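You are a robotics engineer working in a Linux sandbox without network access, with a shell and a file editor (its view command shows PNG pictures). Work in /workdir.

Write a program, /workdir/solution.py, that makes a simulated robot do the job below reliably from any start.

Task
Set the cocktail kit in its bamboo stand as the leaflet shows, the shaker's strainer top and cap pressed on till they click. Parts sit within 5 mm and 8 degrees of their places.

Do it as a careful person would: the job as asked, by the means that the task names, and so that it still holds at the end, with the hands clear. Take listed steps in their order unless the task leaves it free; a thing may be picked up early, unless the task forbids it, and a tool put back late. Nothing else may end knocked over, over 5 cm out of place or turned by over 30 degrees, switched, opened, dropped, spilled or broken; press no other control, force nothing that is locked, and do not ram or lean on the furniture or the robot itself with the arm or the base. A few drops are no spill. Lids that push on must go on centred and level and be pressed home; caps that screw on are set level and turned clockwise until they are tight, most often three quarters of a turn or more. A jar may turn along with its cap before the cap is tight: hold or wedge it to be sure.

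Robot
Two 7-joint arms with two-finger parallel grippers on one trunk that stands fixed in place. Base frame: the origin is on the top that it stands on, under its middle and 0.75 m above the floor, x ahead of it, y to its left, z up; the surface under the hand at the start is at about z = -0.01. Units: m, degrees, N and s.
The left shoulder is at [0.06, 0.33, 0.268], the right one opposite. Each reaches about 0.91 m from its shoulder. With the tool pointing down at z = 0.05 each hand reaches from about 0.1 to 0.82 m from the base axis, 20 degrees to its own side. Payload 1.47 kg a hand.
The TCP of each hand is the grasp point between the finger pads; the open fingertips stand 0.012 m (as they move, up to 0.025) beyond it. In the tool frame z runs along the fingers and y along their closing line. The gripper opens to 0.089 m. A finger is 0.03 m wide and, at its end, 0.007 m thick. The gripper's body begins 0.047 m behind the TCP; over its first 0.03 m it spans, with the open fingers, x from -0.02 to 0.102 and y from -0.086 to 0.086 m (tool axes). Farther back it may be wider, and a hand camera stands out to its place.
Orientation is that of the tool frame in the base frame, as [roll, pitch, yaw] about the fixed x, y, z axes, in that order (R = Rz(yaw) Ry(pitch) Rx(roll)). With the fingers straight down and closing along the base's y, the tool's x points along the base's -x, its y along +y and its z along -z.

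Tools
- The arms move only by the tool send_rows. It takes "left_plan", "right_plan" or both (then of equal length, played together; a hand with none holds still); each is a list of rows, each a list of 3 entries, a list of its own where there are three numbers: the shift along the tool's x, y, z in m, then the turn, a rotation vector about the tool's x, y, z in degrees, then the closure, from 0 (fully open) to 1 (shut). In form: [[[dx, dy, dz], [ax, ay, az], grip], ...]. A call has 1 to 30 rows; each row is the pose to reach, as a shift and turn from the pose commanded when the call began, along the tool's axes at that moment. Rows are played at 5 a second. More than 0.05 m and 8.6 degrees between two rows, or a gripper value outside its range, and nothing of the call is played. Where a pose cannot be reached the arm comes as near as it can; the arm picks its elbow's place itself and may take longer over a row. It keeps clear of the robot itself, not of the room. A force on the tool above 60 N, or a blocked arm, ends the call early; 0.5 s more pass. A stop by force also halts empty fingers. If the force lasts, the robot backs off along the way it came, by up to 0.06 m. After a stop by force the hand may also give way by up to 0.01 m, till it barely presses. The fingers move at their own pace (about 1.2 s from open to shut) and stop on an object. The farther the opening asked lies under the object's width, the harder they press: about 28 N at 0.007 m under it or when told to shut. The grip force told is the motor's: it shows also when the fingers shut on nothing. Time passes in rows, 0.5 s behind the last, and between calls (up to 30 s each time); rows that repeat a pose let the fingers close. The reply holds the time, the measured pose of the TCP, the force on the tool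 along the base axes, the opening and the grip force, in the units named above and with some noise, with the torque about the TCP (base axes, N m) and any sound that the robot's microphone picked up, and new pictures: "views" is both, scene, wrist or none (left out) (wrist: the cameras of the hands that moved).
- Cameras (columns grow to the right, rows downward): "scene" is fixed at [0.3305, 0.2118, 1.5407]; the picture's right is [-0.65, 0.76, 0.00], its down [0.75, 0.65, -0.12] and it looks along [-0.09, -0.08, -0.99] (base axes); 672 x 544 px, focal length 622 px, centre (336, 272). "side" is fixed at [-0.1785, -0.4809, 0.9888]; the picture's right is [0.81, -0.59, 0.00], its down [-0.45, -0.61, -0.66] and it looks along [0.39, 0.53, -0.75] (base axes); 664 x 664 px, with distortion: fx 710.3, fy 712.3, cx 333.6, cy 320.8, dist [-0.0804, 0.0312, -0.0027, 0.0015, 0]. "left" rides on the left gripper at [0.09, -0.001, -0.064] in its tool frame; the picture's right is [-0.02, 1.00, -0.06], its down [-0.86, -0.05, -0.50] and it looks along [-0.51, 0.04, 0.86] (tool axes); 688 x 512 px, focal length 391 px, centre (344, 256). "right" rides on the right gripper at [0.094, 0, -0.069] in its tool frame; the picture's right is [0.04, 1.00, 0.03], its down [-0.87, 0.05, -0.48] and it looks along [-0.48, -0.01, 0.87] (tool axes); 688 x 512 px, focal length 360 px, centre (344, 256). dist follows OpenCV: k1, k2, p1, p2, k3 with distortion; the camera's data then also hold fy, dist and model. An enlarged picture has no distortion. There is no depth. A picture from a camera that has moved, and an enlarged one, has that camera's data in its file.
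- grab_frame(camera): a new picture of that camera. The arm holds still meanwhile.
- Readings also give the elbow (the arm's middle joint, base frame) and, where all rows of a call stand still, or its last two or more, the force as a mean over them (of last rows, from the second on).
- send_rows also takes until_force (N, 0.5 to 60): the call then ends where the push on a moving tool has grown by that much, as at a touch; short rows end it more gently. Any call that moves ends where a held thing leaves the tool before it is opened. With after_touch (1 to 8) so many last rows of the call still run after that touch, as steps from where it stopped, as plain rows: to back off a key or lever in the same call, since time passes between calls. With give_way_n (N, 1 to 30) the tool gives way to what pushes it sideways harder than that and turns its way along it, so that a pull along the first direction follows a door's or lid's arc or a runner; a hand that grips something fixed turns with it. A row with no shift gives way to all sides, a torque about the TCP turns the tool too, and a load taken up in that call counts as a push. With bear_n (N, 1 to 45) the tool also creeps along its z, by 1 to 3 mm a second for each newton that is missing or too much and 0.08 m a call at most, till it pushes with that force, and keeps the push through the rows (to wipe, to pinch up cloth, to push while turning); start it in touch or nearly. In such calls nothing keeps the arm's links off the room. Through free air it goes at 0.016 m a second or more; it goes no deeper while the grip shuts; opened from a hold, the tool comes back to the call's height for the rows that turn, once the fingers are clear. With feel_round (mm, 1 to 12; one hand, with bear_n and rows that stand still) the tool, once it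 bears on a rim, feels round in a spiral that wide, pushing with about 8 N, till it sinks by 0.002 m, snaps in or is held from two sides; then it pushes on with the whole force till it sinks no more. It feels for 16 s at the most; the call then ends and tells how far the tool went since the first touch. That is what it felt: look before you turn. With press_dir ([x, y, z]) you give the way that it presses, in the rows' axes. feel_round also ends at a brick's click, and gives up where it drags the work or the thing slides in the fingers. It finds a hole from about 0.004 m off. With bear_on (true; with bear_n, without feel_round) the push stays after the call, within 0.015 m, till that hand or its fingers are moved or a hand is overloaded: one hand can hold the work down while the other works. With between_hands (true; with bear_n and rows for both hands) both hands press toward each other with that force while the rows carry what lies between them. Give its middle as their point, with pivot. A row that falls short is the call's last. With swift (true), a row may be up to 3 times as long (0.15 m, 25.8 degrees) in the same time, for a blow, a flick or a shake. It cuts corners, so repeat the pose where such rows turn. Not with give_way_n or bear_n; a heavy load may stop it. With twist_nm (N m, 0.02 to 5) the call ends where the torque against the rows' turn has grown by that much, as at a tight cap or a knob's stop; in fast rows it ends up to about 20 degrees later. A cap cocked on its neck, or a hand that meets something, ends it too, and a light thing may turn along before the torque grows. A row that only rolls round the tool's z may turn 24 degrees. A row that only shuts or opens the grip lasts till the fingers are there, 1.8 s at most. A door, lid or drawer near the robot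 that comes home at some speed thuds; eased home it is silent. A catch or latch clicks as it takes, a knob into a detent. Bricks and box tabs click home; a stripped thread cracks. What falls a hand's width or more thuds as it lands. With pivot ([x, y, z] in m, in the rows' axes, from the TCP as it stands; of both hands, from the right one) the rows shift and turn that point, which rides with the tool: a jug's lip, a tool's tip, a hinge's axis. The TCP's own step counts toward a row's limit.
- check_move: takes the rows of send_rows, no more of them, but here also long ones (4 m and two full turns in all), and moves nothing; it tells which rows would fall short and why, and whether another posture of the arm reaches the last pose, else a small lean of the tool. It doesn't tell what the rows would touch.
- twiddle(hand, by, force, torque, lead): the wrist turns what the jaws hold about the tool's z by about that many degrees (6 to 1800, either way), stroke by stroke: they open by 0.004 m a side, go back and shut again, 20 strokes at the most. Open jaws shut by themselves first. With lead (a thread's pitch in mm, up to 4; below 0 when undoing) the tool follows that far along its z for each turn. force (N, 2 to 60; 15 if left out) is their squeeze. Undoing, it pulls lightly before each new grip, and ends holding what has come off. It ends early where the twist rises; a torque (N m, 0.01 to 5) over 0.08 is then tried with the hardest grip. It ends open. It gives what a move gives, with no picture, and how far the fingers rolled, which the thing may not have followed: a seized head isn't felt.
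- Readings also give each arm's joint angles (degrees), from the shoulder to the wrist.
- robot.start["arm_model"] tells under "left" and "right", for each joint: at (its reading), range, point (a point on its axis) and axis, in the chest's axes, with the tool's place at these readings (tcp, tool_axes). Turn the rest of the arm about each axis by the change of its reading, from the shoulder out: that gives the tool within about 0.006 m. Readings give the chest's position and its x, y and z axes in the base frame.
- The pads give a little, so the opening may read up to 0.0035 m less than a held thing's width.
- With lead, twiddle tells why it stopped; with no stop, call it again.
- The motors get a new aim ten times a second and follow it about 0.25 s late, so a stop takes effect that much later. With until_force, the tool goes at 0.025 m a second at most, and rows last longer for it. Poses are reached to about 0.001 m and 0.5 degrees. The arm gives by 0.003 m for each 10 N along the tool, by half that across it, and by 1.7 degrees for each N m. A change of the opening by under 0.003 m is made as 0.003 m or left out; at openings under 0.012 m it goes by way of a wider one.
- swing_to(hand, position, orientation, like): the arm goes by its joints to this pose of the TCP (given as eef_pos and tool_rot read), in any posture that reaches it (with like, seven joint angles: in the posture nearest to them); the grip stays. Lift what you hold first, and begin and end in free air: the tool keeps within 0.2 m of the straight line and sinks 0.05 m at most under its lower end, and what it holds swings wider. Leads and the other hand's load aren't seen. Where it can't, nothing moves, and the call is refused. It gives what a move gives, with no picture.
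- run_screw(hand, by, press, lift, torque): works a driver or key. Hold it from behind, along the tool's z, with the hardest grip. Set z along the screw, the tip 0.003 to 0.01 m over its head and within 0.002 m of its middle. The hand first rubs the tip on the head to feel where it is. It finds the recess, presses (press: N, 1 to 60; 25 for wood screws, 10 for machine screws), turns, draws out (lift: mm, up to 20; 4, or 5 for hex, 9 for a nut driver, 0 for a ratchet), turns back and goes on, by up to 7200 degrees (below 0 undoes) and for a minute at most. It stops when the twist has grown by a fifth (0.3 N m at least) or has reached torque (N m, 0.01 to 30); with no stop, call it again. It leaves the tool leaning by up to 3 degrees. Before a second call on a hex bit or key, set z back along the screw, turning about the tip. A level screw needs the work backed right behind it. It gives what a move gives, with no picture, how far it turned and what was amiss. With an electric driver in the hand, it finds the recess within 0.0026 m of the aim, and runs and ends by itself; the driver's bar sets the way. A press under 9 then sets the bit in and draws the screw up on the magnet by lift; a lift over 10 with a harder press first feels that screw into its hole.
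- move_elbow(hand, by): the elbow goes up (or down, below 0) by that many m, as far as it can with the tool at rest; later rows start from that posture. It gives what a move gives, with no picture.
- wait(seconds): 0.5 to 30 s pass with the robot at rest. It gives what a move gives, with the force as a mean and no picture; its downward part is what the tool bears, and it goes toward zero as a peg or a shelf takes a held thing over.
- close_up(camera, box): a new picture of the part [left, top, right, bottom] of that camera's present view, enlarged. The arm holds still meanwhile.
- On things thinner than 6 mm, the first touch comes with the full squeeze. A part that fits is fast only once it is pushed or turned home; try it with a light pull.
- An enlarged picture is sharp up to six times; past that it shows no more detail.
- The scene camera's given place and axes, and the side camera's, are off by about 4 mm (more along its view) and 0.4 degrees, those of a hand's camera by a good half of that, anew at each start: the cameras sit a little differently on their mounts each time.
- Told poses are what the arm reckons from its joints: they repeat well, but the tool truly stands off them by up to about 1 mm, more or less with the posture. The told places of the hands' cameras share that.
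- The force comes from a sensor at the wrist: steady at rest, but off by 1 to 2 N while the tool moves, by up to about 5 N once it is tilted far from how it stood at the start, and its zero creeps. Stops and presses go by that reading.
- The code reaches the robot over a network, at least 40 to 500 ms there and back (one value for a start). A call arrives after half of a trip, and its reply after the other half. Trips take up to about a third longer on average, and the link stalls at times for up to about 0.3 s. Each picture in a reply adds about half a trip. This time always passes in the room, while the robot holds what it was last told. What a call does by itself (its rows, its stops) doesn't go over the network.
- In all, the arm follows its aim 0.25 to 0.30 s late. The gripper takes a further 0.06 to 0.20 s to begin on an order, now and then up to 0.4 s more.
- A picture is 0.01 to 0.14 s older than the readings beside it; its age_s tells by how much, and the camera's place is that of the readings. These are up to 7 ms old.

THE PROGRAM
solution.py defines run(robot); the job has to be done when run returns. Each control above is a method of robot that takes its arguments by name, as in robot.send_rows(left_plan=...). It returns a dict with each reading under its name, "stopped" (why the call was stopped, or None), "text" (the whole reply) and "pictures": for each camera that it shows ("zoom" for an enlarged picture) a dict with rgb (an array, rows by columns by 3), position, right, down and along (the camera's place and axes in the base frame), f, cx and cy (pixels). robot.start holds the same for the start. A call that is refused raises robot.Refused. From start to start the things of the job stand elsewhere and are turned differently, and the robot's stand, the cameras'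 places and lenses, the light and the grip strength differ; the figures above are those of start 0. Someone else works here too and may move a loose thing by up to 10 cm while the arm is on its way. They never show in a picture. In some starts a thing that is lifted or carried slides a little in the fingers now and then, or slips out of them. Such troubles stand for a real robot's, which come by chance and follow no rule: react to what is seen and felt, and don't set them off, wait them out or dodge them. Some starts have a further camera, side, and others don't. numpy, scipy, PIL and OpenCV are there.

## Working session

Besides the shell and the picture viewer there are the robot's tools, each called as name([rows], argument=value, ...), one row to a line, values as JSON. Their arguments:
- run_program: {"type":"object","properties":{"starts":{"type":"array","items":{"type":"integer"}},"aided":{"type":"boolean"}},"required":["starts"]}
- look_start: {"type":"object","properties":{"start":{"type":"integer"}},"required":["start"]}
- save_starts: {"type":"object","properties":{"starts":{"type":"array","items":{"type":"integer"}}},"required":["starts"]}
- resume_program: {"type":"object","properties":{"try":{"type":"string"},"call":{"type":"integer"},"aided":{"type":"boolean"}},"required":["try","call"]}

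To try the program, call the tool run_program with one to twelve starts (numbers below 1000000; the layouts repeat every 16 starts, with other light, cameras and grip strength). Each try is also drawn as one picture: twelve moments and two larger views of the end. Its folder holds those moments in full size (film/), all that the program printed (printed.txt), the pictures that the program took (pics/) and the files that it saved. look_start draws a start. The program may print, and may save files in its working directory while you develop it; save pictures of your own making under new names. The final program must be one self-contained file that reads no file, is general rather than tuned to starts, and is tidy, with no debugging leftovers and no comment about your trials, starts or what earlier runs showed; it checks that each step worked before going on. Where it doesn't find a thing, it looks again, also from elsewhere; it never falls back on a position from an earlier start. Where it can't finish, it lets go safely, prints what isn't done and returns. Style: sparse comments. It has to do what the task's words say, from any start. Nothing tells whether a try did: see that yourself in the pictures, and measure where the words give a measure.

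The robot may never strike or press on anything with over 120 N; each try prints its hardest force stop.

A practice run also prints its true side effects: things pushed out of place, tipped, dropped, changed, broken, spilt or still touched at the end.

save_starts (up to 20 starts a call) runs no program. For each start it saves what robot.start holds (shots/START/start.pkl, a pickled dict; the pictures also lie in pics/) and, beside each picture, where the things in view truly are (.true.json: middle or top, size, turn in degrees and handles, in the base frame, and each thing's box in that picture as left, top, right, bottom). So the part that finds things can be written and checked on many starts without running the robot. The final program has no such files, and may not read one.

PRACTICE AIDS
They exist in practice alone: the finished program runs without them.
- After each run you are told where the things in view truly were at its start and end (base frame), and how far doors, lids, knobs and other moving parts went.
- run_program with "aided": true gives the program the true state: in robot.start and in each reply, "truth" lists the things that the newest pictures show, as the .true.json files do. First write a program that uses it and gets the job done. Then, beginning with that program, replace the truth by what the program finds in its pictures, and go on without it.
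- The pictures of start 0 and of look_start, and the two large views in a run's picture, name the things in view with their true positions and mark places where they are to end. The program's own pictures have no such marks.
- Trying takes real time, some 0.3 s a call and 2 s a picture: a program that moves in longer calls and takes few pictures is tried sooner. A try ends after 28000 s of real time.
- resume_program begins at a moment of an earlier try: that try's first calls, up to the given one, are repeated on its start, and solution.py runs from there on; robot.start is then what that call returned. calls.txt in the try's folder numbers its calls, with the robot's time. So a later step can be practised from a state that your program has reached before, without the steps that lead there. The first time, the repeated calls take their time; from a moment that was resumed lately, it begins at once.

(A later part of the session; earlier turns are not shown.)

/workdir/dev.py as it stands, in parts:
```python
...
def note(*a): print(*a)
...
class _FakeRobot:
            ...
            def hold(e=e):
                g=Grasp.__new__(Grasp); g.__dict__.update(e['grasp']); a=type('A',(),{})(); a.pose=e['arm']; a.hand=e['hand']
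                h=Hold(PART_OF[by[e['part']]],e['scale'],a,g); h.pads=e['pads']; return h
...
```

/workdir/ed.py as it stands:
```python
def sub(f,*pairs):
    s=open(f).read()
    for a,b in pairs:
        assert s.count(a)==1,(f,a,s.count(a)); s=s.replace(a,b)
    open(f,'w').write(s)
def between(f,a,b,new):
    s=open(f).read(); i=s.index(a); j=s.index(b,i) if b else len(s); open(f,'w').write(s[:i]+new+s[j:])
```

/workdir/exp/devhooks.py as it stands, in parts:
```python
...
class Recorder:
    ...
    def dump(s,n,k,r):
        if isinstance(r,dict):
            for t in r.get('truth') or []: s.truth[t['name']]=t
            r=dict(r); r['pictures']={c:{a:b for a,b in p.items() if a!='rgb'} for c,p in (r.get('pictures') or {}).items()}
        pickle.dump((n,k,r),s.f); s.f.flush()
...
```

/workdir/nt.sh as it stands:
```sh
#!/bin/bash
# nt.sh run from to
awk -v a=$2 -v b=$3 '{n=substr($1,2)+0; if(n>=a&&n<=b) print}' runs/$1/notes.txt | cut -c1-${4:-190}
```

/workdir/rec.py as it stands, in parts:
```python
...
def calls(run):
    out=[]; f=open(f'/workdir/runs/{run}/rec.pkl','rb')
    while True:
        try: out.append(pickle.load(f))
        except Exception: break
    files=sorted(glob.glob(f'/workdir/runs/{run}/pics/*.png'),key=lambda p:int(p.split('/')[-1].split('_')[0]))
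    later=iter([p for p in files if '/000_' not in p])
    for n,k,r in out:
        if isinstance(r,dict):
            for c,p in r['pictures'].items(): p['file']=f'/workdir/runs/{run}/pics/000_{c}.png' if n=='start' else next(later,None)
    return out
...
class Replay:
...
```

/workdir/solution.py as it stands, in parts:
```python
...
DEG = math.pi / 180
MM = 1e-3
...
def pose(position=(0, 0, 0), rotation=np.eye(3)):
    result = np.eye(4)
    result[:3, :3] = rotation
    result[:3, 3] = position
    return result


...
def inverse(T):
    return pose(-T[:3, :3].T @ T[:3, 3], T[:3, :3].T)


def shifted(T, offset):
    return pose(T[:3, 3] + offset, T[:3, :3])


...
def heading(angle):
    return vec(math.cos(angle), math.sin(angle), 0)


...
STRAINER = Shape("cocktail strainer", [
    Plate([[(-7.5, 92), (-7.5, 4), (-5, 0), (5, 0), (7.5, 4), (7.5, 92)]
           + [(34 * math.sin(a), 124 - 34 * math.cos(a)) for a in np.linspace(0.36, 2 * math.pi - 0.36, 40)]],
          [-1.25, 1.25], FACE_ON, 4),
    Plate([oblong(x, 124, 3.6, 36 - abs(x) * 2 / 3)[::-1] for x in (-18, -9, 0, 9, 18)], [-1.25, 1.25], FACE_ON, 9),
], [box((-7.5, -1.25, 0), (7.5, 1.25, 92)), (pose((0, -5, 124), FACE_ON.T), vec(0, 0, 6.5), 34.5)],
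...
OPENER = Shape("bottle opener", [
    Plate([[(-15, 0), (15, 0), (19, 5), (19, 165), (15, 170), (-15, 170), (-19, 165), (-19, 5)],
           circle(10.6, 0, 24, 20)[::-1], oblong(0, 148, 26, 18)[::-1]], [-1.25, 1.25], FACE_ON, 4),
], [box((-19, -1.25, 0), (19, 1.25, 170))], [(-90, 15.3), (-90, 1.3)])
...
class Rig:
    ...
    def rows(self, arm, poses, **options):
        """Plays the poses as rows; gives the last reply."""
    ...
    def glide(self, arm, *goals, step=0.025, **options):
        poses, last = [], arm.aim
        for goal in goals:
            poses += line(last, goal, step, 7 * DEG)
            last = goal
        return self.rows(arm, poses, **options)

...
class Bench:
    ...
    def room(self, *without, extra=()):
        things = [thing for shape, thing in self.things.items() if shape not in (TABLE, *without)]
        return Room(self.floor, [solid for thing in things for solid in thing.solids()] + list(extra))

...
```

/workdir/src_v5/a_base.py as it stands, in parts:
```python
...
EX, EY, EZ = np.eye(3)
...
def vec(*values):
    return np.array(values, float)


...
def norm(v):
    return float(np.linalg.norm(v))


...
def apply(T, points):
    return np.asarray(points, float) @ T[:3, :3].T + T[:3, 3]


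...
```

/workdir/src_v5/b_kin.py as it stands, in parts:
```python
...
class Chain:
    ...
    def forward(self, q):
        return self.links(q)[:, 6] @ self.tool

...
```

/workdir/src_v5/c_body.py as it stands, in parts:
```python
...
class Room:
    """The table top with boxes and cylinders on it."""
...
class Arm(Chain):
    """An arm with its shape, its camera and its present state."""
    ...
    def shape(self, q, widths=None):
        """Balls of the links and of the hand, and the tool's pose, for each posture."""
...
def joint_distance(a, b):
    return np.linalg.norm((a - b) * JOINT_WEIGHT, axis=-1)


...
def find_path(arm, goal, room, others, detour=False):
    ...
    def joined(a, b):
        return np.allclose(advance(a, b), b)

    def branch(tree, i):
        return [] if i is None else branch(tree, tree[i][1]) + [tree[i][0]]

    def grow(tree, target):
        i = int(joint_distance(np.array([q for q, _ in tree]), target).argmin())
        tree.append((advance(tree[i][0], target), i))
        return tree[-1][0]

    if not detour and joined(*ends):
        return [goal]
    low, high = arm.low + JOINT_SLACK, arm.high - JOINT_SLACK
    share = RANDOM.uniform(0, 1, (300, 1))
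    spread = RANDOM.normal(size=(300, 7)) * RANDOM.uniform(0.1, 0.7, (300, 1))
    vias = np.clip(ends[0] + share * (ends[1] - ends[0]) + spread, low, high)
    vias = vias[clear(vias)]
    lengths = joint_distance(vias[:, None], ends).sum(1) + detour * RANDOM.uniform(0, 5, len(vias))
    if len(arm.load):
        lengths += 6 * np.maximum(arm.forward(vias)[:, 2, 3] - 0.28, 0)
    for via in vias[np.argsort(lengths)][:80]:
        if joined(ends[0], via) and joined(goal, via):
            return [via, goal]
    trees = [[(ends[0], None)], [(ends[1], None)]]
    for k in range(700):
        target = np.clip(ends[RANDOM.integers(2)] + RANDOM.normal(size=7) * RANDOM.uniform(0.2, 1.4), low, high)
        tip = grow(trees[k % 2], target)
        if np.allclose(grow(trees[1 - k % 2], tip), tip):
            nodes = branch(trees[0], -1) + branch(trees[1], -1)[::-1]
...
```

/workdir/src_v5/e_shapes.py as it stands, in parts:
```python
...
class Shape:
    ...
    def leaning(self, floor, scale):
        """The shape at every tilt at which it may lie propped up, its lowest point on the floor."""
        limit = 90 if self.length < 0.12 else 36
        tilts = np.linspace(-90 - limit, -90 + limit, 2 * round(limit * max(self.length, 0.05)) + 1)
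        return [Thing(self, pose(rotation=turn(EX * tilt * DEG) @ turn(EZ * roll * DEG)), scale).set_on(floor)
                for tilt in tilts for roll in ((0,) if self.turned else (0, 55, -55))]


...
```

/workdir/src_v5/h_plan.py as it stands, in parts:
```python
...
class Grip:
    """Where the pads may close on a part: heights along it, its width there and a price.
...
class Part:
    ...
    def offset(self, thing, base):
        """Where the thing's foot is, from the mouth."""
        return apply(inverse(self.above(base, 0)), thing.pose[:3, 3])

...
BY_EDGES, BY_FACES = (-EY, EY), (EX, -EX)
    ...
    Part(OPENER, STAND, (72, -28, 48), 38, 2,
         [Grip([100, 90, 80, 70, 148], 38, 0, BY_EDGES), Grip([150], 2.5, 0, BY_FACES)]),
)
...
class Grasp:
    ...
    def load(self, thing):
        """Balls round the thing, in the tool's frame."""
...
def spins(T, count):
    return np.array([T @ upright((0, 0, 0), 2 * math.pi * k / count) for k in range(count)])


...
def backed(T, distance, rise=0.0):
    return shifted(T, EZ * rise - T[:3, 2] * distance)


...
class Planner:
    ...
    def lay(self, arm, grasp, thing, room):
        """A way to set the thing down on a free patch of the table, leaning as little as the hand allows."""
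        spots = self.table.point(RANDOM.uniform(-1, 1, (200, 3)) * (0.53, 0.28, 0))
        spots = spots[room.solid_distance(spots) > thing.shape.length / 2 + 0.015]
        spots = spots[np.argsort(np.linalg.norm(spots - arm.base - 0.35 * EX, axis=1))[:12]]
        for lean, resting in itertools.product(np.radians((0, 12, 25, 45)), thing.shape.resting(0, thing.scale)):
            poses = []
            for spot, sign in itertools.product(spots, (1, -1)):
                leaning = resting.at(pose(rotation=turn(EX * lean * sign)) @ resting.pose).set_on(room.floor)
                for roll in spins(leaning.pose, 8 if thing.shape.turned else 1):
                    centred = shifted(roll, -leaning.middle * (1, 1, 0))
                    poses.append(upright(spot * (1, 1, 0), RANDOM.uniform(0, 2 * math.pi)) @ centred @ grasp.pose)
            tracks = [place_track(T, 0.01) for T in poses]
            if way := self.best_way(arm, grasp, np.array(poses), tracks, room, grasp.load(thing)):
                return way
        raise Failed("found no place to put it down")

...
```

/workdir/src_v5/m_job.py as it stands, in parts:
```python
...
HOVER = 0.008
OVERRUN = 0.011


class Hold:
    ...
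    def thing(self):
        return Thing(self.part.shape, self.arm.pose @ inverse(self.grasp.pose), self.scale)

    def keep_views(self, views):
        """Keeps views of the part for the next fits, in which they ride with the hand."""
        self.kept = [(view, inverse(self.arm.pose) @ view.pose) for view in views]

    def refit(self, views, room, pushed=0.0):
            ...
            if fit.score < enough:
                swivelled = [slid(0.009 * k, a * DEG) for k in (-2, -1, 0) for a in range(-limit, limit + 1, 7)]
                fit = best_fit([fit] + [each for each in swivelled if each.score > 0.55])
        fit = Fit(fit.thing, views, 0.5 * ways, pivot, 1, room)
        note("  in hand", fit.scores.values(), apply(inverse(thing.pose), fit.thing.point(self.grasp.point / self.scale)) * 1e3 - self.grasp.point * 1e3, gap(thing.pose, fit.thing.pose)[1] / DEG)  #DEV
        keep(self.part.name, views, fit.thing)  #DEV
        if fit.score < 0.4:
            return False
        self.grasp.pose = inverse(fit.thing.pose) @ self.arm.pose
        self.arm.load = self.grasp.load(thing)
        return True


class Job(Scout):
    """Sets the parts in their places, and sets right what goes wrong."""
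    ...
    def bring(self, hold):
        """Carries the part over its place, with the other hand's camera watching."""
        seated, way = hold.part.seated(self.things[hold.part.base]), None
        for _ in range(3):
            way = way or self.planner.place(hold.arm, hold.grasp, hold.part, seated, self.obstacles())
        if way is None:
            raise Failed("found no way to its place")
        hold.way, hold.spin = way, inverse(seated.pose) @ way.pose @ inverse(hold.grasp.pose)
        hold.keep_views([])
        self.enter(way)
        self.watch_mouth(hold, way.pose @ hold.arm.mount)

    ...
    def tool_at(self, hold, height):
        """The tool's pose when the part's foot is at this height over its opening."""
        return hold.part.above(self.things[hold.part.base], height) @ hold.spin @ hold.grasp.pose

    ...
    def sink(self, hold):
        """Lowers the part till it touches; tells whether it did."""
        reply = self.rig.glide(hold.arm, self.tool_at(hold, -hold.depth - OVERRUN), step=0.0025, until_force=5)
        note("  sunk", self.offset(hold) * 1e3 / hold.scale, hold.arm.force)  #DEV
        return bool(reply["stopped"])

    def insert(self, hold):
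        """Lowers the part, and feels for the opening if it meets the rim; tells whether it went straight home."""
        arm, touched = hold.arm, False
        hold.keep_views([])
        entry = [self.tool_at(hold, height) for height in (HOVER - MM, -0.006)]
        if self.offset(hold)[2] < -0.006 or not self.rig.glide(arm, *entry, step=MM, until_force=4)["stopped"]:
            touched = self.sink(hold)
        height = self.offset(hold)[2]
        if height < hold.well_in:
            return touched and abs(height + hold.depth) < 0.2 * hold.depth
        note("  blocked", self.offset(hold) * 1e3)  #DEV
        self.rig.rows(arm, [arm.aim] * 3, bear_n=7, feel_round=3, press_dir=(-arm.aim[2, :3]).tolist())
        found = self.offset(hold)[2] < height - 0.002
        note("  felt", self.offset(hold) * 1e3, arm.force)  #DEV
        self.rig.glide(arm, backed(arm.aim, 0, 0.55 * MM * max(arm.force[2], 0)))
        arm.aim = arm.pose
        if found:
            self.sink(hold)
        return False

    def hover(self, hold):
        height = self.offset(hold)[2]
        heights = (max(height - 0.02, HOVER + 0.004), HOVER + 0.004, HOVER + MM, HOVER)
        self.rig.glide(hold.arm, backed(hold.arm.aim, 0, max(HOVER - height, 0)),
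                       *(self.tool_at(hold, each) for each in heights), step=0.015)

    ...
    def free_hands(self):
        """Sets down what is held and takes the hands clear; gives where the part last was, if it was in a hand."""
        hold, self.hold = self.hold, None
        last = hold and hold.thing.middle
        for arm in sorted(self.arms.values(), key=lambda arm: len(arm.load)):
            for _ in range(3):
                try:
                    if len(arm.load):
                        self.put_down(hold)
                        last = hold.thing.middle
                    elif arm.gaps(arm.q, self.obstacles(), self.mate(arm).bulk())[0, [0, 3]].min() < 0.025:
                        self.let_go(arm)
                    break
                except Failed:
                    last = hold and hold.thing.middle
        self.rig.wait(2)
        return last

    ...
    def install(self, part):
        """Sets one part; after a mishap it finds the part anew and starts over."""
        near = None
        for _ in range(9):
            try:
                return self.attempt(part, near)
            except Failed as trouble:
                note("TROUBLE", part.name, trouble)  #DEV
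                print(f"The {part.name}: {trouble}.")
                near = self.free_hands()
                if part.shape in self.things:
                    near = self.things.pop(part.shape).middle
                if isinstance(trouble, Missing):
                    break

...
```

```bash
cd /workdir && cat > exp/hook3.py <<'E'
"""replays runs with their own code; pickles every loaded find_path call"""
import sys,pickle,os,cv2
from rec import *
for run in sys.argv[1:]:
    G={'__name__':'sol'}; d='/tmp/rp%d'%os.getpid(); os.makedirs(d,exist_ok=True); os.chdir(d)
    exec(compile(open(f'/workdir/runs/{run}/solution.py').read(),'sol','exec'),G)
    out=[]; R=Replay(run); J=[]
    old=G['Job'].__init__
    def init(s,r): old(s,r); J.append(s)
    G['Job'].__init__=init; G['keep']=lambda *a:None
    fp=G['find_path']
    def find_path(arm,goal,room,others,detour=False):
        p=fp(arm,goal,room,others,detour)
        if len(arm.load): out.append(dict(i=R.i,arm=dict(arm.__dict__),goal=goal,room=dict(room.__dict__),others=others,detour=detour,path=p,things={k.name:(t.pose.copy(),t.scale) for k,t in J[0].things.items()}))
        return p
    G['find_path']=find_path
    try: G['run'](R)
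    except End as e: print(run,e)
    pickle.dump(out,open(f'/workdir/cases/path_{run}.pkl','wb')); print(run,len(out),flush=True)
E
(./py exp/hook3.py 020_start119 020_start120 021_start122 021_start126 > /tmp/h1.log 2>&1 &); (./py exp/hook3.py 021_start129 022_start135 022_start136 021_start127 > /tmp/h2.log 2>&1 &)
cat > /tmp/e20.py <<'E'
import sys; sys.path.insert(0,'/workdir')
from ed import *
f='/workdir/src/m_job.py'
sub(f,("""OVERRUN = 0.011
""","""OVERRUN = 0.011
SPIRAL = np.array([0.75 * MM * math.sqrt(k) * heading((137.5 * k - 47.5) * DEG) for k in range(1, 17)])
"""),
("""    def keep_views(self, views):""","""    def assume(self, T):
        self.grasp.pose = inverse(T) @ self.arm.pose
        self.arm.load = self.grasp.load(self.thing)

    def keep_views(self, views):"""),
("""        self.grasp.pose = inverse(fit.thing.pose) @ self.arm.pose
        self.arm.load = self.grasp.load(thing)
""","""        self.assume(fit.thing.pose)
"""))
between(f,"    def insert(self, hold):","    def hover(self, hold):",'''    def dab(self, hold, free_force):
        """Dabs round the spot where the part met the rim; tells whether it then dropped in."""
        arm, rim = hold.arm, self.offset(hold)[2]
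        spread = (0.2, 1, 0) if hold.part.shape in (STRAINER, OPENER) else 1
        for aside in SPIRAL * spread @ self.things[hold.part.base].pose[:3, :3].T:
            stroke = [shifted(self.tool_at(hold, rim + height * MM), aside) for height in (3, 1, 0, -1, -2)]
            self.rig.rows(arm, [backed(arm.aim, 0, 0.004)] + stroke)
            note("  dab", self.offset(hold) * 1e3, arm.force - free_force)  #DEV
            if self.offset(hold)[2] < rim - 0.9 * MM and arm.force[2] < free_force[2] + 2:
                hold.assume(shifted(hold.thing.pose, -aside))
                return True
        return False

    def insert(self, hold):
        """Lowers the part, and feels for the opening if it meets the rim; tells whether it went straight home."""
        arm, free_force, touched = hold.arm, hold.arm.force, False
        hold.keep_views([])
        entry = [self.tool_at(hold, height) for height in (HOVER - MM, -0.006)]
        if self.offset(hold)[2] < -0.006 or not self.rig.glide(arm, *entry, step=MM, until_force=4)["stopped"]:
            touched = self.sink(hold)
        height = self.offset(hold)[2]
        if height < hold.well_in:
            return touched and abs(height + hold.depth) < 0.2 * hold.depth
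        note("  blocked", self.offset(hold) * 1e3, arm.force - free_force)  #DEV
        if self.dab(hold, free_force):
            self.sink(hold)
        return False

''')
sub(f,("""                arm.aim = arm.pose
                hold.keep_views(""","""                hold.keep_views("""))
f='/workdir/src/h_plan.py'
sub(f,("""[Grip([100, 90, 80, 70, 148], 38, 0, BY_EDGES), Grip([150], 2.5, 0, BY_FACES)]""","""[Grip([100, 90, 80, 70], 38, 0, BY_EDGES), Grip([148], 38, 2, BY_EDGES), Grip([150], 2.5, 0, BY_FACES)]"""))
E
python3 /tmp/e20.py; cat exp/t9.py
```

```text
from dev import *
import dev
def layout(n):
    start=pickle.load(open(f'shots/{n}/start.pkl','rb')); truth={}
    for k in (n,n+16):
        for f in glob.glob(f'shots/{k}/pics/*.true.json'):
            d=json.load(open(f))
            for t in (d if isinstance(d,list) else d['things']): truth.setdefault(t['name'],t)
    return start,truth
def gd(g,s):
    c=apply(inverse(g.pose),g.point)
    return 'h%d w%d a%d%s pad(%d,%d)'%(g.point[2]*1e3/s+.5,g.width*1e3,between(g.pose[:3,2],-EZ)/DEG+.5,'+' if g.pose[2,0]<=1e-6 else '-',c[0]*1e3,(fingertip(g.width)-c[2])*1e3)
if __name__=='__main__':
  N=[]; dev.note=lambda *a:N.append('%s %.1f'%a)
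  for n in map(int,sys.argv[1:]):
    start,truth=layout(n)
    arms={h:Arm(start,h) for h in HANDS}
    for a in arms.values(): a.q=PARKS[0]
    things={NAMES[k]:true_thing(truth,k) for k in truth if k in NAMES}
    floor=things[STAND].pose[2,3]
    room=lambda *w:Room(floor,[s for k,t in things.items() if k not in w for s in t.solids()])
    print('layout',n); P=Planner(arms); P.table=Thing(TABLE,upright((0.3,0,0),math.pi/2),1); line_=''
    for p in PARTS:
        goal=p.seated(things[p.base]); t=time.time(); N.clear()
        try:
            w,tk=P.transfer(p,things[p.shape],goal,room(),room(p.shape))
            if float(N[0].split()[1])>2.9: print('  %-18s %.1fs'%(p.name,time.time()-t),N,w.arm.hand,gd(w.grasp,goal.scale),'-> '+gd(tk,goal.scale) if tk else '')
        except Failed as e: print('  FAILED',e,time.time()-t)
        things[p.shape]=goal
```

```bash
cd /workdir && sleep 280; cat /tmp/h1.log /tmp/h2.log; timeout 280 ./py exp/t9.py 0 1 2 3 4 5 6 7 8 9 10 11 12 13 14 15 | grep -v "tin\|top\|cap\|jigger\|muddler"
```

```text
The bar spoon: it slipped out of the fingers.
The bottle opener: it did not go in.
The bottle opener: it slipped out of the fingers.
The kit is set.
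020_start119 17
The kit is set.
020_start120 10
The kit is set.
021_start122 9
The bar spoon: found no way to its place.
The bottle opener: it did not go in.
The kit is set.
021_start129 19
The jigger: it slipped out of the fingers.
The bar spoon: it slipped out of the fingers.
The cocktail strainer: it slipped out of the fingers.
The kit is set.
022_start135 10
```

```bash
cd /workdir && sleep 200; cat /tmp/h1.log /tmp/h2.log | grep start; ps aux | grep "exp/" | head; free -m
```

```text
020_start119 17
020_start120 10
021_start122 9
021_start126 9
021_start129 19
022_start135 10
022_start136 12
021_start127 13
agent     8828  0.0  0.0   4320  2560 ?        S    19:52   0:00 grep exp/
               total        used        free      shared  buff/cache   available
Mem:            3983         367        3579          13         275        3616
Swap:              0           0           0
```

```bash
cd /workdir && (timeout 560 ./py -u exp/t9.py 0 1 2 3 4 5 6 7 > /tmp/t9a.log 2>&1 &) ; timeout 560 ./py -u exp/t9.py 8 9 10 11 12 13 14 15 > /tmp/t9b.log 2>&1; sleep 5; cat /tmp/t9a.log /tmp/t9b.log | grep "layout\|opener\|FAIL\|rror"
```

```text
layout 0
  bottle opener      7.2s ['direct 4.0', 'handover 1.9'] right h70 w37 a60+ pad(-6,8) -> h150 w2 a0+ pad(0,18)
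layout 1
  bottle opener      3.7s ['direct 3.5'] right h80 w38 a30+ pad(-7,9) 
layout 2
  bottle opener      3.6s ['direct 3.2'] right h90 w35 a60+ pad(-7,7) 
layout 3
  bottle opener      7.6s ['direct 4.1', 'handover 2.2'] right h100 w36 a90+ pad(0,9) -> h150 w2 a0+ pad(0,18)
layout 4
  bottle opener      3.5s ['direct 3.0'] right h100 w37 a30+ pad(-8,8) 
layout 5
  bottle opener      9.7s ['direct 6.6', 'handover 3.3'] left h90 w39 a105+ pad(3,8) -> h150 w2 a0+ pad(0,17)
layout 6
layout 7
  bottle opener      6.5s ['direct 5.5', 'handover 2.4'] right h100 w35 a75+ pad(-3,7) -> h150 w2 a0+ pad(0,18)
layout 8
  bottle opener      9.7s ['direct inf', 'handover 2.2'] right h70 w35 a60+ pad(-6,8) -> h150 w2 a0+ pad(0,17)
layout 9
layout 10
layout 11
  bottle opener      2.8s ['direct 3.3'] right h90 w39 a30+ pad(-7,9) 
layout 12
  bottle opener      5.9s ['direct 3.8'] left h100 w36 a45+ pad(-8,8) 
layout 13
  bottle opener      8.5s ['direct 5.5', 'handover 2.2'] right h100 w38 a75+ pad(-3,8) -> h150 w2 a0+ pad(0,17)
layout 14
  bottle opener      9.1s ['direct 4.2'] right h70 w40 a60+ pad(-6,8) 
layout 15
```

```bash
cd /workdir && cat > /tmp/e21.py <<'E'
import sys; sys.path.insert(0,'/workdir')
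from ed import *
f='/workdir/src/c_body.py'
sub(f,("""    if not detour and joined(*ends):
        return [goal]
""","""    def stray(vias):
        \"\"\"How far a load is taken beyond its ends on the way through each via.\"\"\"
        spots = arm.forward(ends)[:, :3, 3]
        way = [arm.forward(end + share * (vias - end))[:, :3, 3] for end in ends for share in (0.33, 0.67, 1)]
        return np.linalg.norm(way - spots[:, None, None], axis=3).mean(0).max(0) - norm(spots[1] - spots[0]) / 2

    middle = ends.mean(0, keepdims=True)
    if not detour and joined(*ends) and (not len(arm.load) or stray(middle)[0] < 0.06):
        return [goal]
"""),
("""    vias = np.clip(ends[0] + share * (ends[1] - ends[0]) + spread, low, high)
""","""    vias = np.vstack([middle, np.clip(ends[0] + share * (ends[1] - ends[0]) + spread, low, high)])
"""),
("""        lengths += 6 * np.maximum(arm.forward(vias)[:, 2, 3] - 0.28, 0)
""","""        lengths += 12 * stray(vias)
"""))
E
python3 /tmp/e21.py; cat > exp/t22.py <<'E'
from dev import *
tot=[]
for f in sorted(glob.glob('cases/path_*.pkl')):
    for e in pickle.load(open(f,'rb')):
        arm=Arm.__new__(Arm); arm.__dict__.update(e['arm']); room=Room.__new__(Room); room.__dict__.update(e['room'])
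        tab=inverse(e['things']['table'][0])
        def m(path):
            if path is None: return (9,9,9,9)
            Q=np.vstack([np.linspace(a,b,15) for a,b in zip([arm.q]+path,path)]); P=arm.forward(Q)[:,:3,3]
            return (P[:,2].max(),(vec(.65,.4)-np.abs(apply(tab,P))[:,:2]).min(),np.linalg.norm(np.diff(P,axis=0),axis=1).sum(),joint_distance(Q[1:],Q[:-1]).sum())
        t=time.time(); new=find_path(arm,e['goal'],room,e['others'],e['detour']); t=time.time()-t
        a,b=m(e['path']),m(new); tot.append((a,b))
        if a[2]>0.8 or b[2]>0.8: print(f[-7:-4],e['i'],e['detour'],'old',np.round(a,2),len(e['path'] or []),'new',np.round(b,2),len(new or []),'%.1fs'%t, 'jd %.1f'%joint_distance(arm.q,e['goal']))
print(np.mean(tot,0))
E
./py exp/t22.py
```

```text
120 265 False old [0.59 0.08 1.16 3.93] 4 new [0.53 0.15 0.69 3.15] 3 3.0s jd 1.9
122 82 False old [0.63 0.1  1.11 2.19] 2 new [0.63 0.1  0.98 2.42] 2 0.1s jd 2.1
122 214 False old [0.39 0.05 1.33 2.29] 2 new [0.38 0.32 0.48 1.84] 2 0.6s jd 1.5
126 304 False old [0.5  0.12 0.98 2.57] 2 new [0.45 0.16 0.87 3.11] 2 0.8s jd 1.8
127 157 False old [0.27 0.18 0.82 1.15] 1 new [0.27 0.18 0.82 1.15] 1 0.0s jd 1.1
127 192 False old [0.27 0.18 0.82 1.53] 1 new [0.27 0.18 0.82 1.53] 1 0.0s jd 1.5
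129 249 False old [0.35 0.1  0.85 2.17] 2 new [0.32 0.16 0.65 2.72] 2 0.4s jd 1.5
129 250 False old [0.43 0.15 0.81 1.71] 2 new [0.26 0.15 0.6  1.87] 2 0.3s jd 1.5
129 372 False old [0.42 0.19 0.88 2.33] 3 new [0.72 0.19 1.32 2.58] 2 1.3s jd 1.4
136 207 False old [0.81 0.02 1.95 4.02] 3 new [0.49 0.15 1.91 5.54] 3 1.8s jd 2.1
[[0.3036 0.2361 0.4459 1.4808]
 [0.2942 0.2431 0.4073 1.5005]]
```

```bash
cd /workdir && cat > /tmp/e22.py <<'E'
import sys; sys.path.insert(0,'/workdir')
from ed import *
sub('/workdir/src/h_plan.py',("""                for roll in spins(leaning.pose, 8 if thing.shape.turned else 1):
""","""                for roll in spins(leaning.pose, 8) if thing.shape.turned else [leaning.pose] * 8:
"""))
sub('/workdir/src/m_job.py',("""                except Failed:
                    last = hold and hold.thing.middle
""","""                except Failed as trouble:
                    print(f"Clearing the {arm.hand} hand: {trouble}.")
                    last = hold and hold.thing.middle
"""))
E
python3 /tmp/e22.py; cat > exp/e9.py <<'E'
_RB=np.random.default_rng()
_insert=Job.insert
def _biased(self,hold):
    if self.offset(hold)[2]>0.004 and not getattr(hold,'biased',False):
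        hold.biased=True
        d=heading(_RB.uniform(0,6.3)) if hold.part.shape not in (STRAINER,OPENER) else EY*_RB.choice((-1,1))
        d=d*_RB.uniform(1.0,2.0)*MM; note('BIAS',hold.part.name,d*1e3)
        hold.assume(shifted(hold.thing.pose,self.things[hold.part.base].pose[:3,:3]@d))
    return _insert(self,hold)
Job.insert=_biased
E
python3 build.py dev exp/e9.py exp/e5.py
```

```text
2486 lines
```

run_program(starts=[213,215,216,225], aided=true)

```text
start 213: the program ran to its end; ended at 869 s after 488 calls; force stops 0; side effects: none; picture: runs/025_start213/film.png
truly, at the start (base frame, m): bamboo stand middle [0.23, 0.118, 0.018], turned 178.0 degrees; shaker tin middle [0.469, 0.121, 0.047], turned 119.0 degrees; copper jigger middle [0.574, 0.193, 0.039], turned -85.0 degrees; muddler middle [0.282, -0.088, 0.017], turned -102.0 degrees; bar spoon middle [0.283, -0.143, 0.01], turned -102.0 degrees; cocktail strainer middle [0.257, -0.218, 0.014], turned -87.0 degrees; flat bottle opener middle [0.246, -0.307, 0.009], turned -119.0 degrees; strainer top middle [0.221, 0.324, 0.02], turned -126.0 degrees; shaker cap middle [0.317, 0.285, 0.005], turned -27.0 degrees; tool rest middle [0.271, -0.196, 0.005], turned -102.0 degrees; leaflet middle [0.658, 0.439, 0.117], turned -92.0 degrees
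truly, at the end (base frame, m): bamboo stand middle [0.23, 0.118, 0.018], turned 178.0 degrees; shaker tin middle [0.329, 0.116, 0.066], turned 121.0 degrees; copper jigger middle [0.255, 0.145, 0.074], turned 26.0 degrees; muddler middle [0.251, 0.086, 0.097], turned 4.0 degrees; bar spoon middle [0.195, 0.09, 0.113], turned 177.0 degrees; cocktail strainer middle [0.13, 0.099, 0.085], turned 178.0 degrees; flat bottle opener middle [0.157, 0.149, 0.092], turned 177.0 degrees; strainer top middle [0.329, 0.116, 0.139], turned -127.0 degrees; shaker cap middle [0.329, 0.116, 0.164], turned -95.0 degrees
The bar spoon: the fingers did not close on it.
The bottle opener: it slipped out of the fingers.
The kit is set.

start 215: the program ran to its end; ended at 703 s after 376 calls; force stops 0; side effects: none; picture: runs/025_start215/film.png
truly, at the start (base frame, m): bamboo stand middle [0.301, -0.007, 0.017], turned -45.0 degrees; shaker tin middle [0.22, 0.42, 0.044], turned -33.0 degrees; copper jigger middle [0.194, 0.278, 0.036], turned 5.0 degrees; muddler middle [0.229, -0.189, 0.016], turned -69.0 degrees; bar spoon middle [0.257, -0.23, 0.01], turned -69.0 degrees; cocktail strainer middle [0.282, -0.297, 0.014], turned -84.0 degrees; flat bottle opener middle [0.299, -0.367, 0.009], turned -83.0 degrees; strainer top middle [0.356, 0.334, 0.019], turned -17.0 degrees; shaker cap middle [0.243, 0.188, 0.006], turned 179.0 degrees; tool rest middle [0.273, -0.276, 0.005], turned -69.0 degrees; leaflet middle [0.624, 0.232, 0.131], turned -91.0 degrees
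truly, at the end (base frame, m): bamboo stand middle [0.301, -0.007, 0.017], turned -45.0 degrees; shaker tin middle [0.238, 0.057, 0.061], turned -35.0 degrees; copper jigger middle [0.269, -0.009, 0.068], turned 51.0 degrees; muddler middle [0.306, 0.028, 0.088], turned 113.0 degrees; bar spoon middle [0.338, -0.009, 0.103], turned -45.0 degrees; cocktail strainer middle [0.38, -0.055, 0.078], turned -44.0 degrees; flat bottle opener middle [0.33, -0.072, 0.084], turned -45.0 degrees; strainer top middle [0.238, 0.057, 0.127], turned -39.0 degrees; shaker cap middle [0.238, 0.057, 0.149], turned -117.0 degrees
The bottle opener: it is not where it was.
The kit is set.

start 216: the program ran to its end; ended at 867 s after 418 calls; force stops 0; side effects: none; picture: runs/025_start216/film.png
truly, at the start (base frame, m): bamboo stand middle [0.139, -0.142, 0.015], turned -175.0 degrees; shaker tin middle [0.395, -0.211, 0.042], turned -178.0 degrees; copper jigger middle [0.255, 0.047, 0.034], turned 173.0 degrees; muddler middle [0.366, -0.345, 0.014], turned -73.0 degrees; bar spoon middle [0.392, -0.389, 0.008], turned -73.0 degrees; cocktail strainer middle [0.397, -0.454, 0.011], turned -82.0 degrees; flat bottle opener middle [0.443, -0.536, 0.007], turned -87.0 degrees; strainer top middle [0.108, 0.088, 0.017], turned 159.0 degrees; shaker cap middle [0.25, 0.264, 0.004], turned -47.0 degrees; leaflet middle [0.51, 0.12, 0.135], turned -85.0 degrees; tool rest middle [0.405, -0.436, 0.003], turned -73.0 degrees
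truly, at the end (base frame, m): bamboo stand middle [0.139, -0.142, 0.015], turned -175.0 degrees; shaker tin middle [0.228, -0.133, 0.059], turned -149.0 degrees; copper jigger middle [0.157, -0.115, 0.066], turned 111.0 degrees; muddler middle [0.162, -0.168, 0.087], turned 126.0 degrees; bar spoon middle [0.115, -0.171, 0.101], turned -175.0 degrees; cocktail strainer middle [0.052, -0.173, 0.076], turned -172.0 degrees; flat bottle opener middle [0.069, -0.122, 0.082], turned 5.0 degrees; strainer top middle [0.228, -0.133, 0.125], turned -151.0 degrees; shaker cap middle [0.228, -0.133, 0.148], turned -177.0 degrees
The bar spoon: the fingers did not close on it.
The kit is set.

start 225: the program ran to its end; ended at 655 s after 402 calls; force stops 0; side effects: none; picture: runs/025_start225/film.png
truly, at the start (base frame, m): bamboo stand middle [0.453, 0.006, 0.017], turned 160.0 degrees; shaker tin middle [0.29, 0.135, 0.046], turned 104.0 degrees; copper jigger middle [0.29, 0.41, 0.038], turned 129.0 degrees; muddler middle [0.307, -0.161, 0.017], turned -96.0 degrees; bar spoon middle [0.314, -0.217, 0.01], turned -96.0 degrees; cocktail strainer middle [0.304, -0.289, 0.014], turned -96.0 degrees; flat bottle opener middle [0.293, -0.376, 0.009], turned -87.0 degrees; strainer top middle [0.136, 0.062, 0.02], turned 36.0 degrees; shaker cap middle [0.298, 0.231, 0.005], turned 42.0 degrees; tool rest middle [0.307, -0.269, 0.005], turned -96.0 degrees; leaflet middle [0.568, 0.448, 0.127], turned -96.0 degrees
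truly, at the end (base frame, m): bamboo stand middle [0.453, 0.006, 0.017], turned 160.0 degrees; shaker tin middle [0.543, -0.027, 0.065], turned 35.0 degrees; copper jigger middle [0.484, 0.023, 0.072], turned -44.0 degrees; muddler middle [0.464, -0.03, 0.095], turned -117.0 degrees; bar spoon middle [0.415, -0.009, 0.11], turned 160.0 degrees; cocktail strainer middle [0.355, 0.017, 0.084], turned 160.0 degrees; flat bottle opener middle [0.395, 0.059, 0.09], turned 160.0 degrees; strainer top middle [0.543, -0.027, 0.136], turned -75.0 degrees; shaker cap middle [0.543, -0.027, 0.16], turned -1.0 degrees
The strainer top: it slipped out of the fingers.
The kit is set.
```

```bash
cd /workdir; for d in runs/025_*; do echo == $d; grep -E "BIAS|blocked|dab|sunk|TROUBLE|\] take" $d/notes.txt | awk '/dab/{n++; last=$0; next} {if(n){print "   dabs",n,last; n=0}; print}' | cut -c1-130 | grep -v "sunk.*-[0-9][0-9]\.[0-9]*\]"; done
```

```text
== runs/025_start213
[49 67] take shaker tin left h109 w61.7 a0+ pad(0,17) None
[67 116] BIAS shaker tin [0.76 0.8  0.  ]
[69 124]   sunk [ -0.21   0.39 -29.2 ] [-0.4  0.2  0.5]
[74 128] take strainer top right h48 w34.0 a15- pad(0,8) None
[92 155] BIAS strainer top [-1.01 -0.51  0.  ]
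[94 160]   sunk [-0.13 -0.67 -7.48] [-0.2  0.2  0.5]
[112 186] take shaker cap right h19 w40.1 a15+ pad(0,14) None
[132 212] BIAS shaker cap [-1.09  0.51  0.  ]
[152 243] take jigger left h92 w43.5 a0+ pad(0,17) None
[173 280] BIAS jigger [-1.06  0.48  0.  ]
[174 284]   blocked [-1.05 -0.64  0.59] [-0.2 -0.1  0.5]
   dabs 16 [190 313]   dab [3.32 1.   0.7 ] [-0.6  0.4  4.9]
[201 327]   blocked [0.53 0.89 0.01] [-0.1  0.4  0.7]
   dabs 2 [203 331]   dab [-0.41 -0.82 -2.39] [ 0.1  0.4 -0.3]
[211 339] take muddler left h109 w19.8 a60+ pad(-1,15) None
[230 373] BIAS muddler [-0.89 -1.42  0.  ]
[237 386] take bar spoon right h123 w5.4 a30+ pad(-8,8) None
[246 406] TROUBLE bar spoon the fingers did not close on it
[269 438] take bar spoon right h106 w5.4 a45+ pad(-6,10) None
[290 500] BIAS bar spoon [1.63 1.1  0.  ]
[291 504]   blocked [ 0.16 -0.2   0.68] [-0.3  0.2  0.8]
   dabs 1 [292 506]   dab [ 0.76  0.81 -2.09] [-2.  -0.1  0.5]
[293 510]   sunk [  0.7   -0.15 -37.3 ] [-0.9 -0.9  1.7]
[315 539] take cocktail strainer left h77 w15.6 a90+ pad(0,10) h129 w13.0 a0+ pad(0,-9)
[348 599] BIAS cocktail strainer [0.  1.7 0. ]
[349 603]   blocked [0.22 0.43 1.06] [-0.3 -0.3  0.1]
   dabs 16 [365 633]   dab [-0.12 -0.89  1.06] [-0.4 -1.   3.8]
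[384 657]   blocked [-0.82 -0.44  0.13] [-0.6  0.4  0.2]
   dabs 1 [385 659]   dab [ 0.02  0.43 -1.45] [-0.8 -0.1  0.2]
[393 669] take bottle opener left h94 w39.6 a105+ pad(3,9) h156 w2.6 a0+ pad(0,18)
[403 700] TROUBLE bottle opener it slipped out of the fingers
[424 733] take bottle opener left h94 w39.6 a105+ pad(2,10) h156 w2.6 a0+ pad(0,18)
[457 820] BIAS bottle opener [-0.  -1.4 -0. ]
[458 824]   blocked [ 0.54 -1.34  0.89] [-0.3  0.   1.4]
   dabs 5 [463 834]   dab [-1.46 -0.36 -1.93] [-0.3 -0.4 -0.1]
== runs/025_start215
[47 65] take shaker tin left h99 w55.7 a30+ pad(0,18) None
[63 113] BIAS shaker tin [ 1.38 -1.11  0.  ]
[70 126] take strainer top left h43 w30.7 a0+ pad(0,9) None
[86 151] BIAS strainer top [1.06 0.1  0.  ]
[88 157]   sunk [ 0.57  0.25 -7.3 ] [-0.2  0.   0.6]
[105 187] take shaker cap right h17 w36.2 a0+ pad(0,15) None
[125 221] BIAS shaker cap [ 0.64 -1.25  0.  ]
[127 228]   sunk [  0.48   0.36 -13.  ] [-0.7 -0.1  0.7]
[145 256] take jigger right h83 w39.3 a15+ pad(0,17) None
[163 287] BIAS jigger [-0.69  1.69  0.  ]
[164 291]   blocked [ 0.5  -0.12  0.7 ] [-0.2 -0.3  0.7]
   dabs 1 [165 293]   dab [-0.33  0.78 -1.66] [-0.4 -0.1 -0.3]
[173 302] take muddler left h99 w17.9 a45+ pad(-2,14) None
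[193 341] BIAS muddler [1.06 0.88 0.  ]
[200 354] take bar spoon left h111 w4.9 a45+ pad(-7,9) None
[222 391] BIAS bar spoon [-0.44  1.46  0.  ]
[243 430] take cocktail strainer right h60 w14.1 a60+ pad(-6,8) h117 w11.8 a0+ pad(0,-6)
[276 496] BIAS cocktail strainer [0.   1.87 0.  ]
[277 500]   blocked [-0.19 -0.52  1.12] [-0.4 -0.2  0.4]
   dabs 9 [286 518]   dab [-0.03  1.75 -0.74] [0.1 0.1 0.1]
[287 522]   sunk [  0.66  -0.01 -36.6 ] [-0.6  0.   0.6]
[294 528] take bottle opener right h94 w35.8 a75+ pad(-3,8) h141 w2.4 a0+ pad(0,17)
[299 543] TROUBLE bottle opener it is not where it was
[320 577] take bottle opener right h75 w35.8 a60+ pad(-8,6) h141 w2.4 a15+ pad(0,17)
[350 654] BIAS bottle opener [0.   1.26 0.  ]
== runs/025_start216
[51 85] take shaker tin right h99 w55.8 a15+ pad(0,17) None
[69 141] BIAS shaker tin [-1.38  0.45  0.  ]
[76 155] take strainer top right h43 w30.7 a0+ pad(0,9) None
[95 188] BIAS strainer top [-0.98  0.21  0.  ]
[97 195]   sunk [-0.93 -0.29 -7.  ] [ 0.1 -0.4  0.9]
[115 225] take shaker cap right h17 w36.3 a15+ pad(0,11) None
[133 259] BIAS shaker cap [-0.33 -1.93  0.  ]
[153 298] take jigger left h83 w39.4 a0+ pad(0,18) None
[173 336] BIAS jigger [1.46 0.38 0.  ]
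[174 341]   blocked [ 0.36 -0.38  0.48] [-0.7  0.3  0.7]
   dabs 3 [177 348]   dab [ 0.9   0.07 -1.62] [-0.6  0.4 -0.1]
[185 357] take muddler right h121 w17.9 a30+ pad(-11,3) None
[207 404] BIAS muddler [-1.19  0.88  0.  ]
[214 418] take bar spoon right h119 w4.9 a45- pad(9,6) None
[224 447] TROUBLE bar spoon the fingers did not close on it
[247 483] take bar spoon right h111 w4.9 a30+ pad(-9,7) None
[269 556] BIAS bar spoon [-0.75 -0.93  0.  ]
[289 596] take cocktail strainer right h70 w14.1 a60+ pad(-8,6) h117 w11.8 a30+ pad(0,-6)
[329 684] BIAS cocktail strainer [-0.   -1.09 -0.  ]
[330 689]   blocked [-0.53  0.34  1.56] [0.  0.2 0.3]
   dabs 2 [332 693]   dab [-0.4  -1.48 -1.24] [-0.2  0.  -0.2]
[340 705] take bottle opener right h66 w35.8 a60+ pad(-6,8) h141 w2.4 a0+ pad(0,17)
[389 807] BIAS bottle opener [-0.   -1.43 -0.  ]
[390 812]   blocked [0.38 0.84 0.18] [0.2 0.2 1.4]
   dabs 2 [392 816]   dab [-0.69 -1.51 -2.43] [ 0.   0.1 -0.1]
[393 820]   sunk [ -0.61   0.25 -37.9 ] [ 0.2 -0.4  0. ]
== runs/025_start225
[47 55] take shaker tin right h107 w60.2 a0+ pad(0,18) None
[67 112] BIAS shaker tin [-1.69  0.82  0.  ]
[74 124] take strainer top right h47 w33.2 a0+ pad(0,9) None
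[86 150] TROUBLE strainer top it slipped out of the fingers
[110 184] take strainer top right h47 w33.2 a15+ pad(0,7) None
[127 222] BIAS strainer top [-1.29  0.97  0.  ]
[129 228]   sunk [-0.85 -0.31 -6.46] [-0.3 -1.5  0.5]
[151 259] take shaker cap right h18 w39.2 a0+ pad(0,16) None
[170 283] BIAS shaker cap [0.14 1.7  0.  ]
[191 317] take jigger left h90 w42.5 a15- pad(0,17) None
[211 350] BIAS jigger [ 1.9  -0.59  0.  ]
[212 354]   blocked [-0.47  0.24  0.52] [-0.1 -0.2  1.1]
   dabs 5 [217 363]   dab [ 0.7  -1.97 -2.26] [ 0.  -0.2  0.1]
[225 371] take muddler right h107 w19.3 a45+ pad(-2,14) None
[246 402] BIAS muddler [0.03 1.39 0.  ]
[247 406]   blocked [-0.01  0.1  -1.17] [-0.2 -0.1  0.1]
   dabs 1 [248 408]   dab [-0.04  1.07 -3.57] [ 0.  -0.1  0.1]
[249 412]   sunk [ -0.55  -0.3  -37.6 ] [ 0.6 -0.6  0.9]
[256 417] take bar spoon right h112 w5.3 a30+ pad(-8,8) None
[277 456] BIAS bar spoon [-0.46 -1.32  0.  ]
[299 490] take cocktail strainer right h70 w15.3 a60+ pad(-6,8) h126 w12.7 a0+ pad(0,-8)
[334 550] BIAS cocktail strainer [-0.  -1.7 -0. ]
[335 553]   blocked [ 0.27 -0.01  0.85] [0.2 0.  1. ]
   dabs 3 [338 559]   dab [-0.19 -0.97 -0.67] [ 0.2 -0.1  0. ]
[346 569] take bottle opener right h71 w38.7 a30+ pad(-8,8) None
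[373 615] BIAS bottle opener [-0.   -1.84 -0.  ]
[374 618]   blocked [0.23 0.15 0.01] [-0.1 -0.2  1.5]
   dabs 2 [376 622]   dab [ 0.15 -0.29 -2.09] [-0.1 -0.1  0. ]
```

```bash
cd /workdir && ./nt.sh runs/025_start213 170 203 150; ./nt.sh runs/025_start213 236 272 150;  ./nt.sh runs/025_start213 345 405 150; ./nt.sh runs/025_start216 213 249 150
```

```text
awk: fatal: cannot open file `runs/runs/025_start213/notes.txt' for reading: No such file or directory
awk: fatal: cannot open file `runs/runs/025_start213/notes.txt' for reading: No such file or directory
awk: fatal: cannot open file `runs/runs/025_start213/notes.txt' for reading: No such file or directory
awk: fatal: cannot open file `runs/runs/025_start216/notes.txt' for reading: No such file or directory
```

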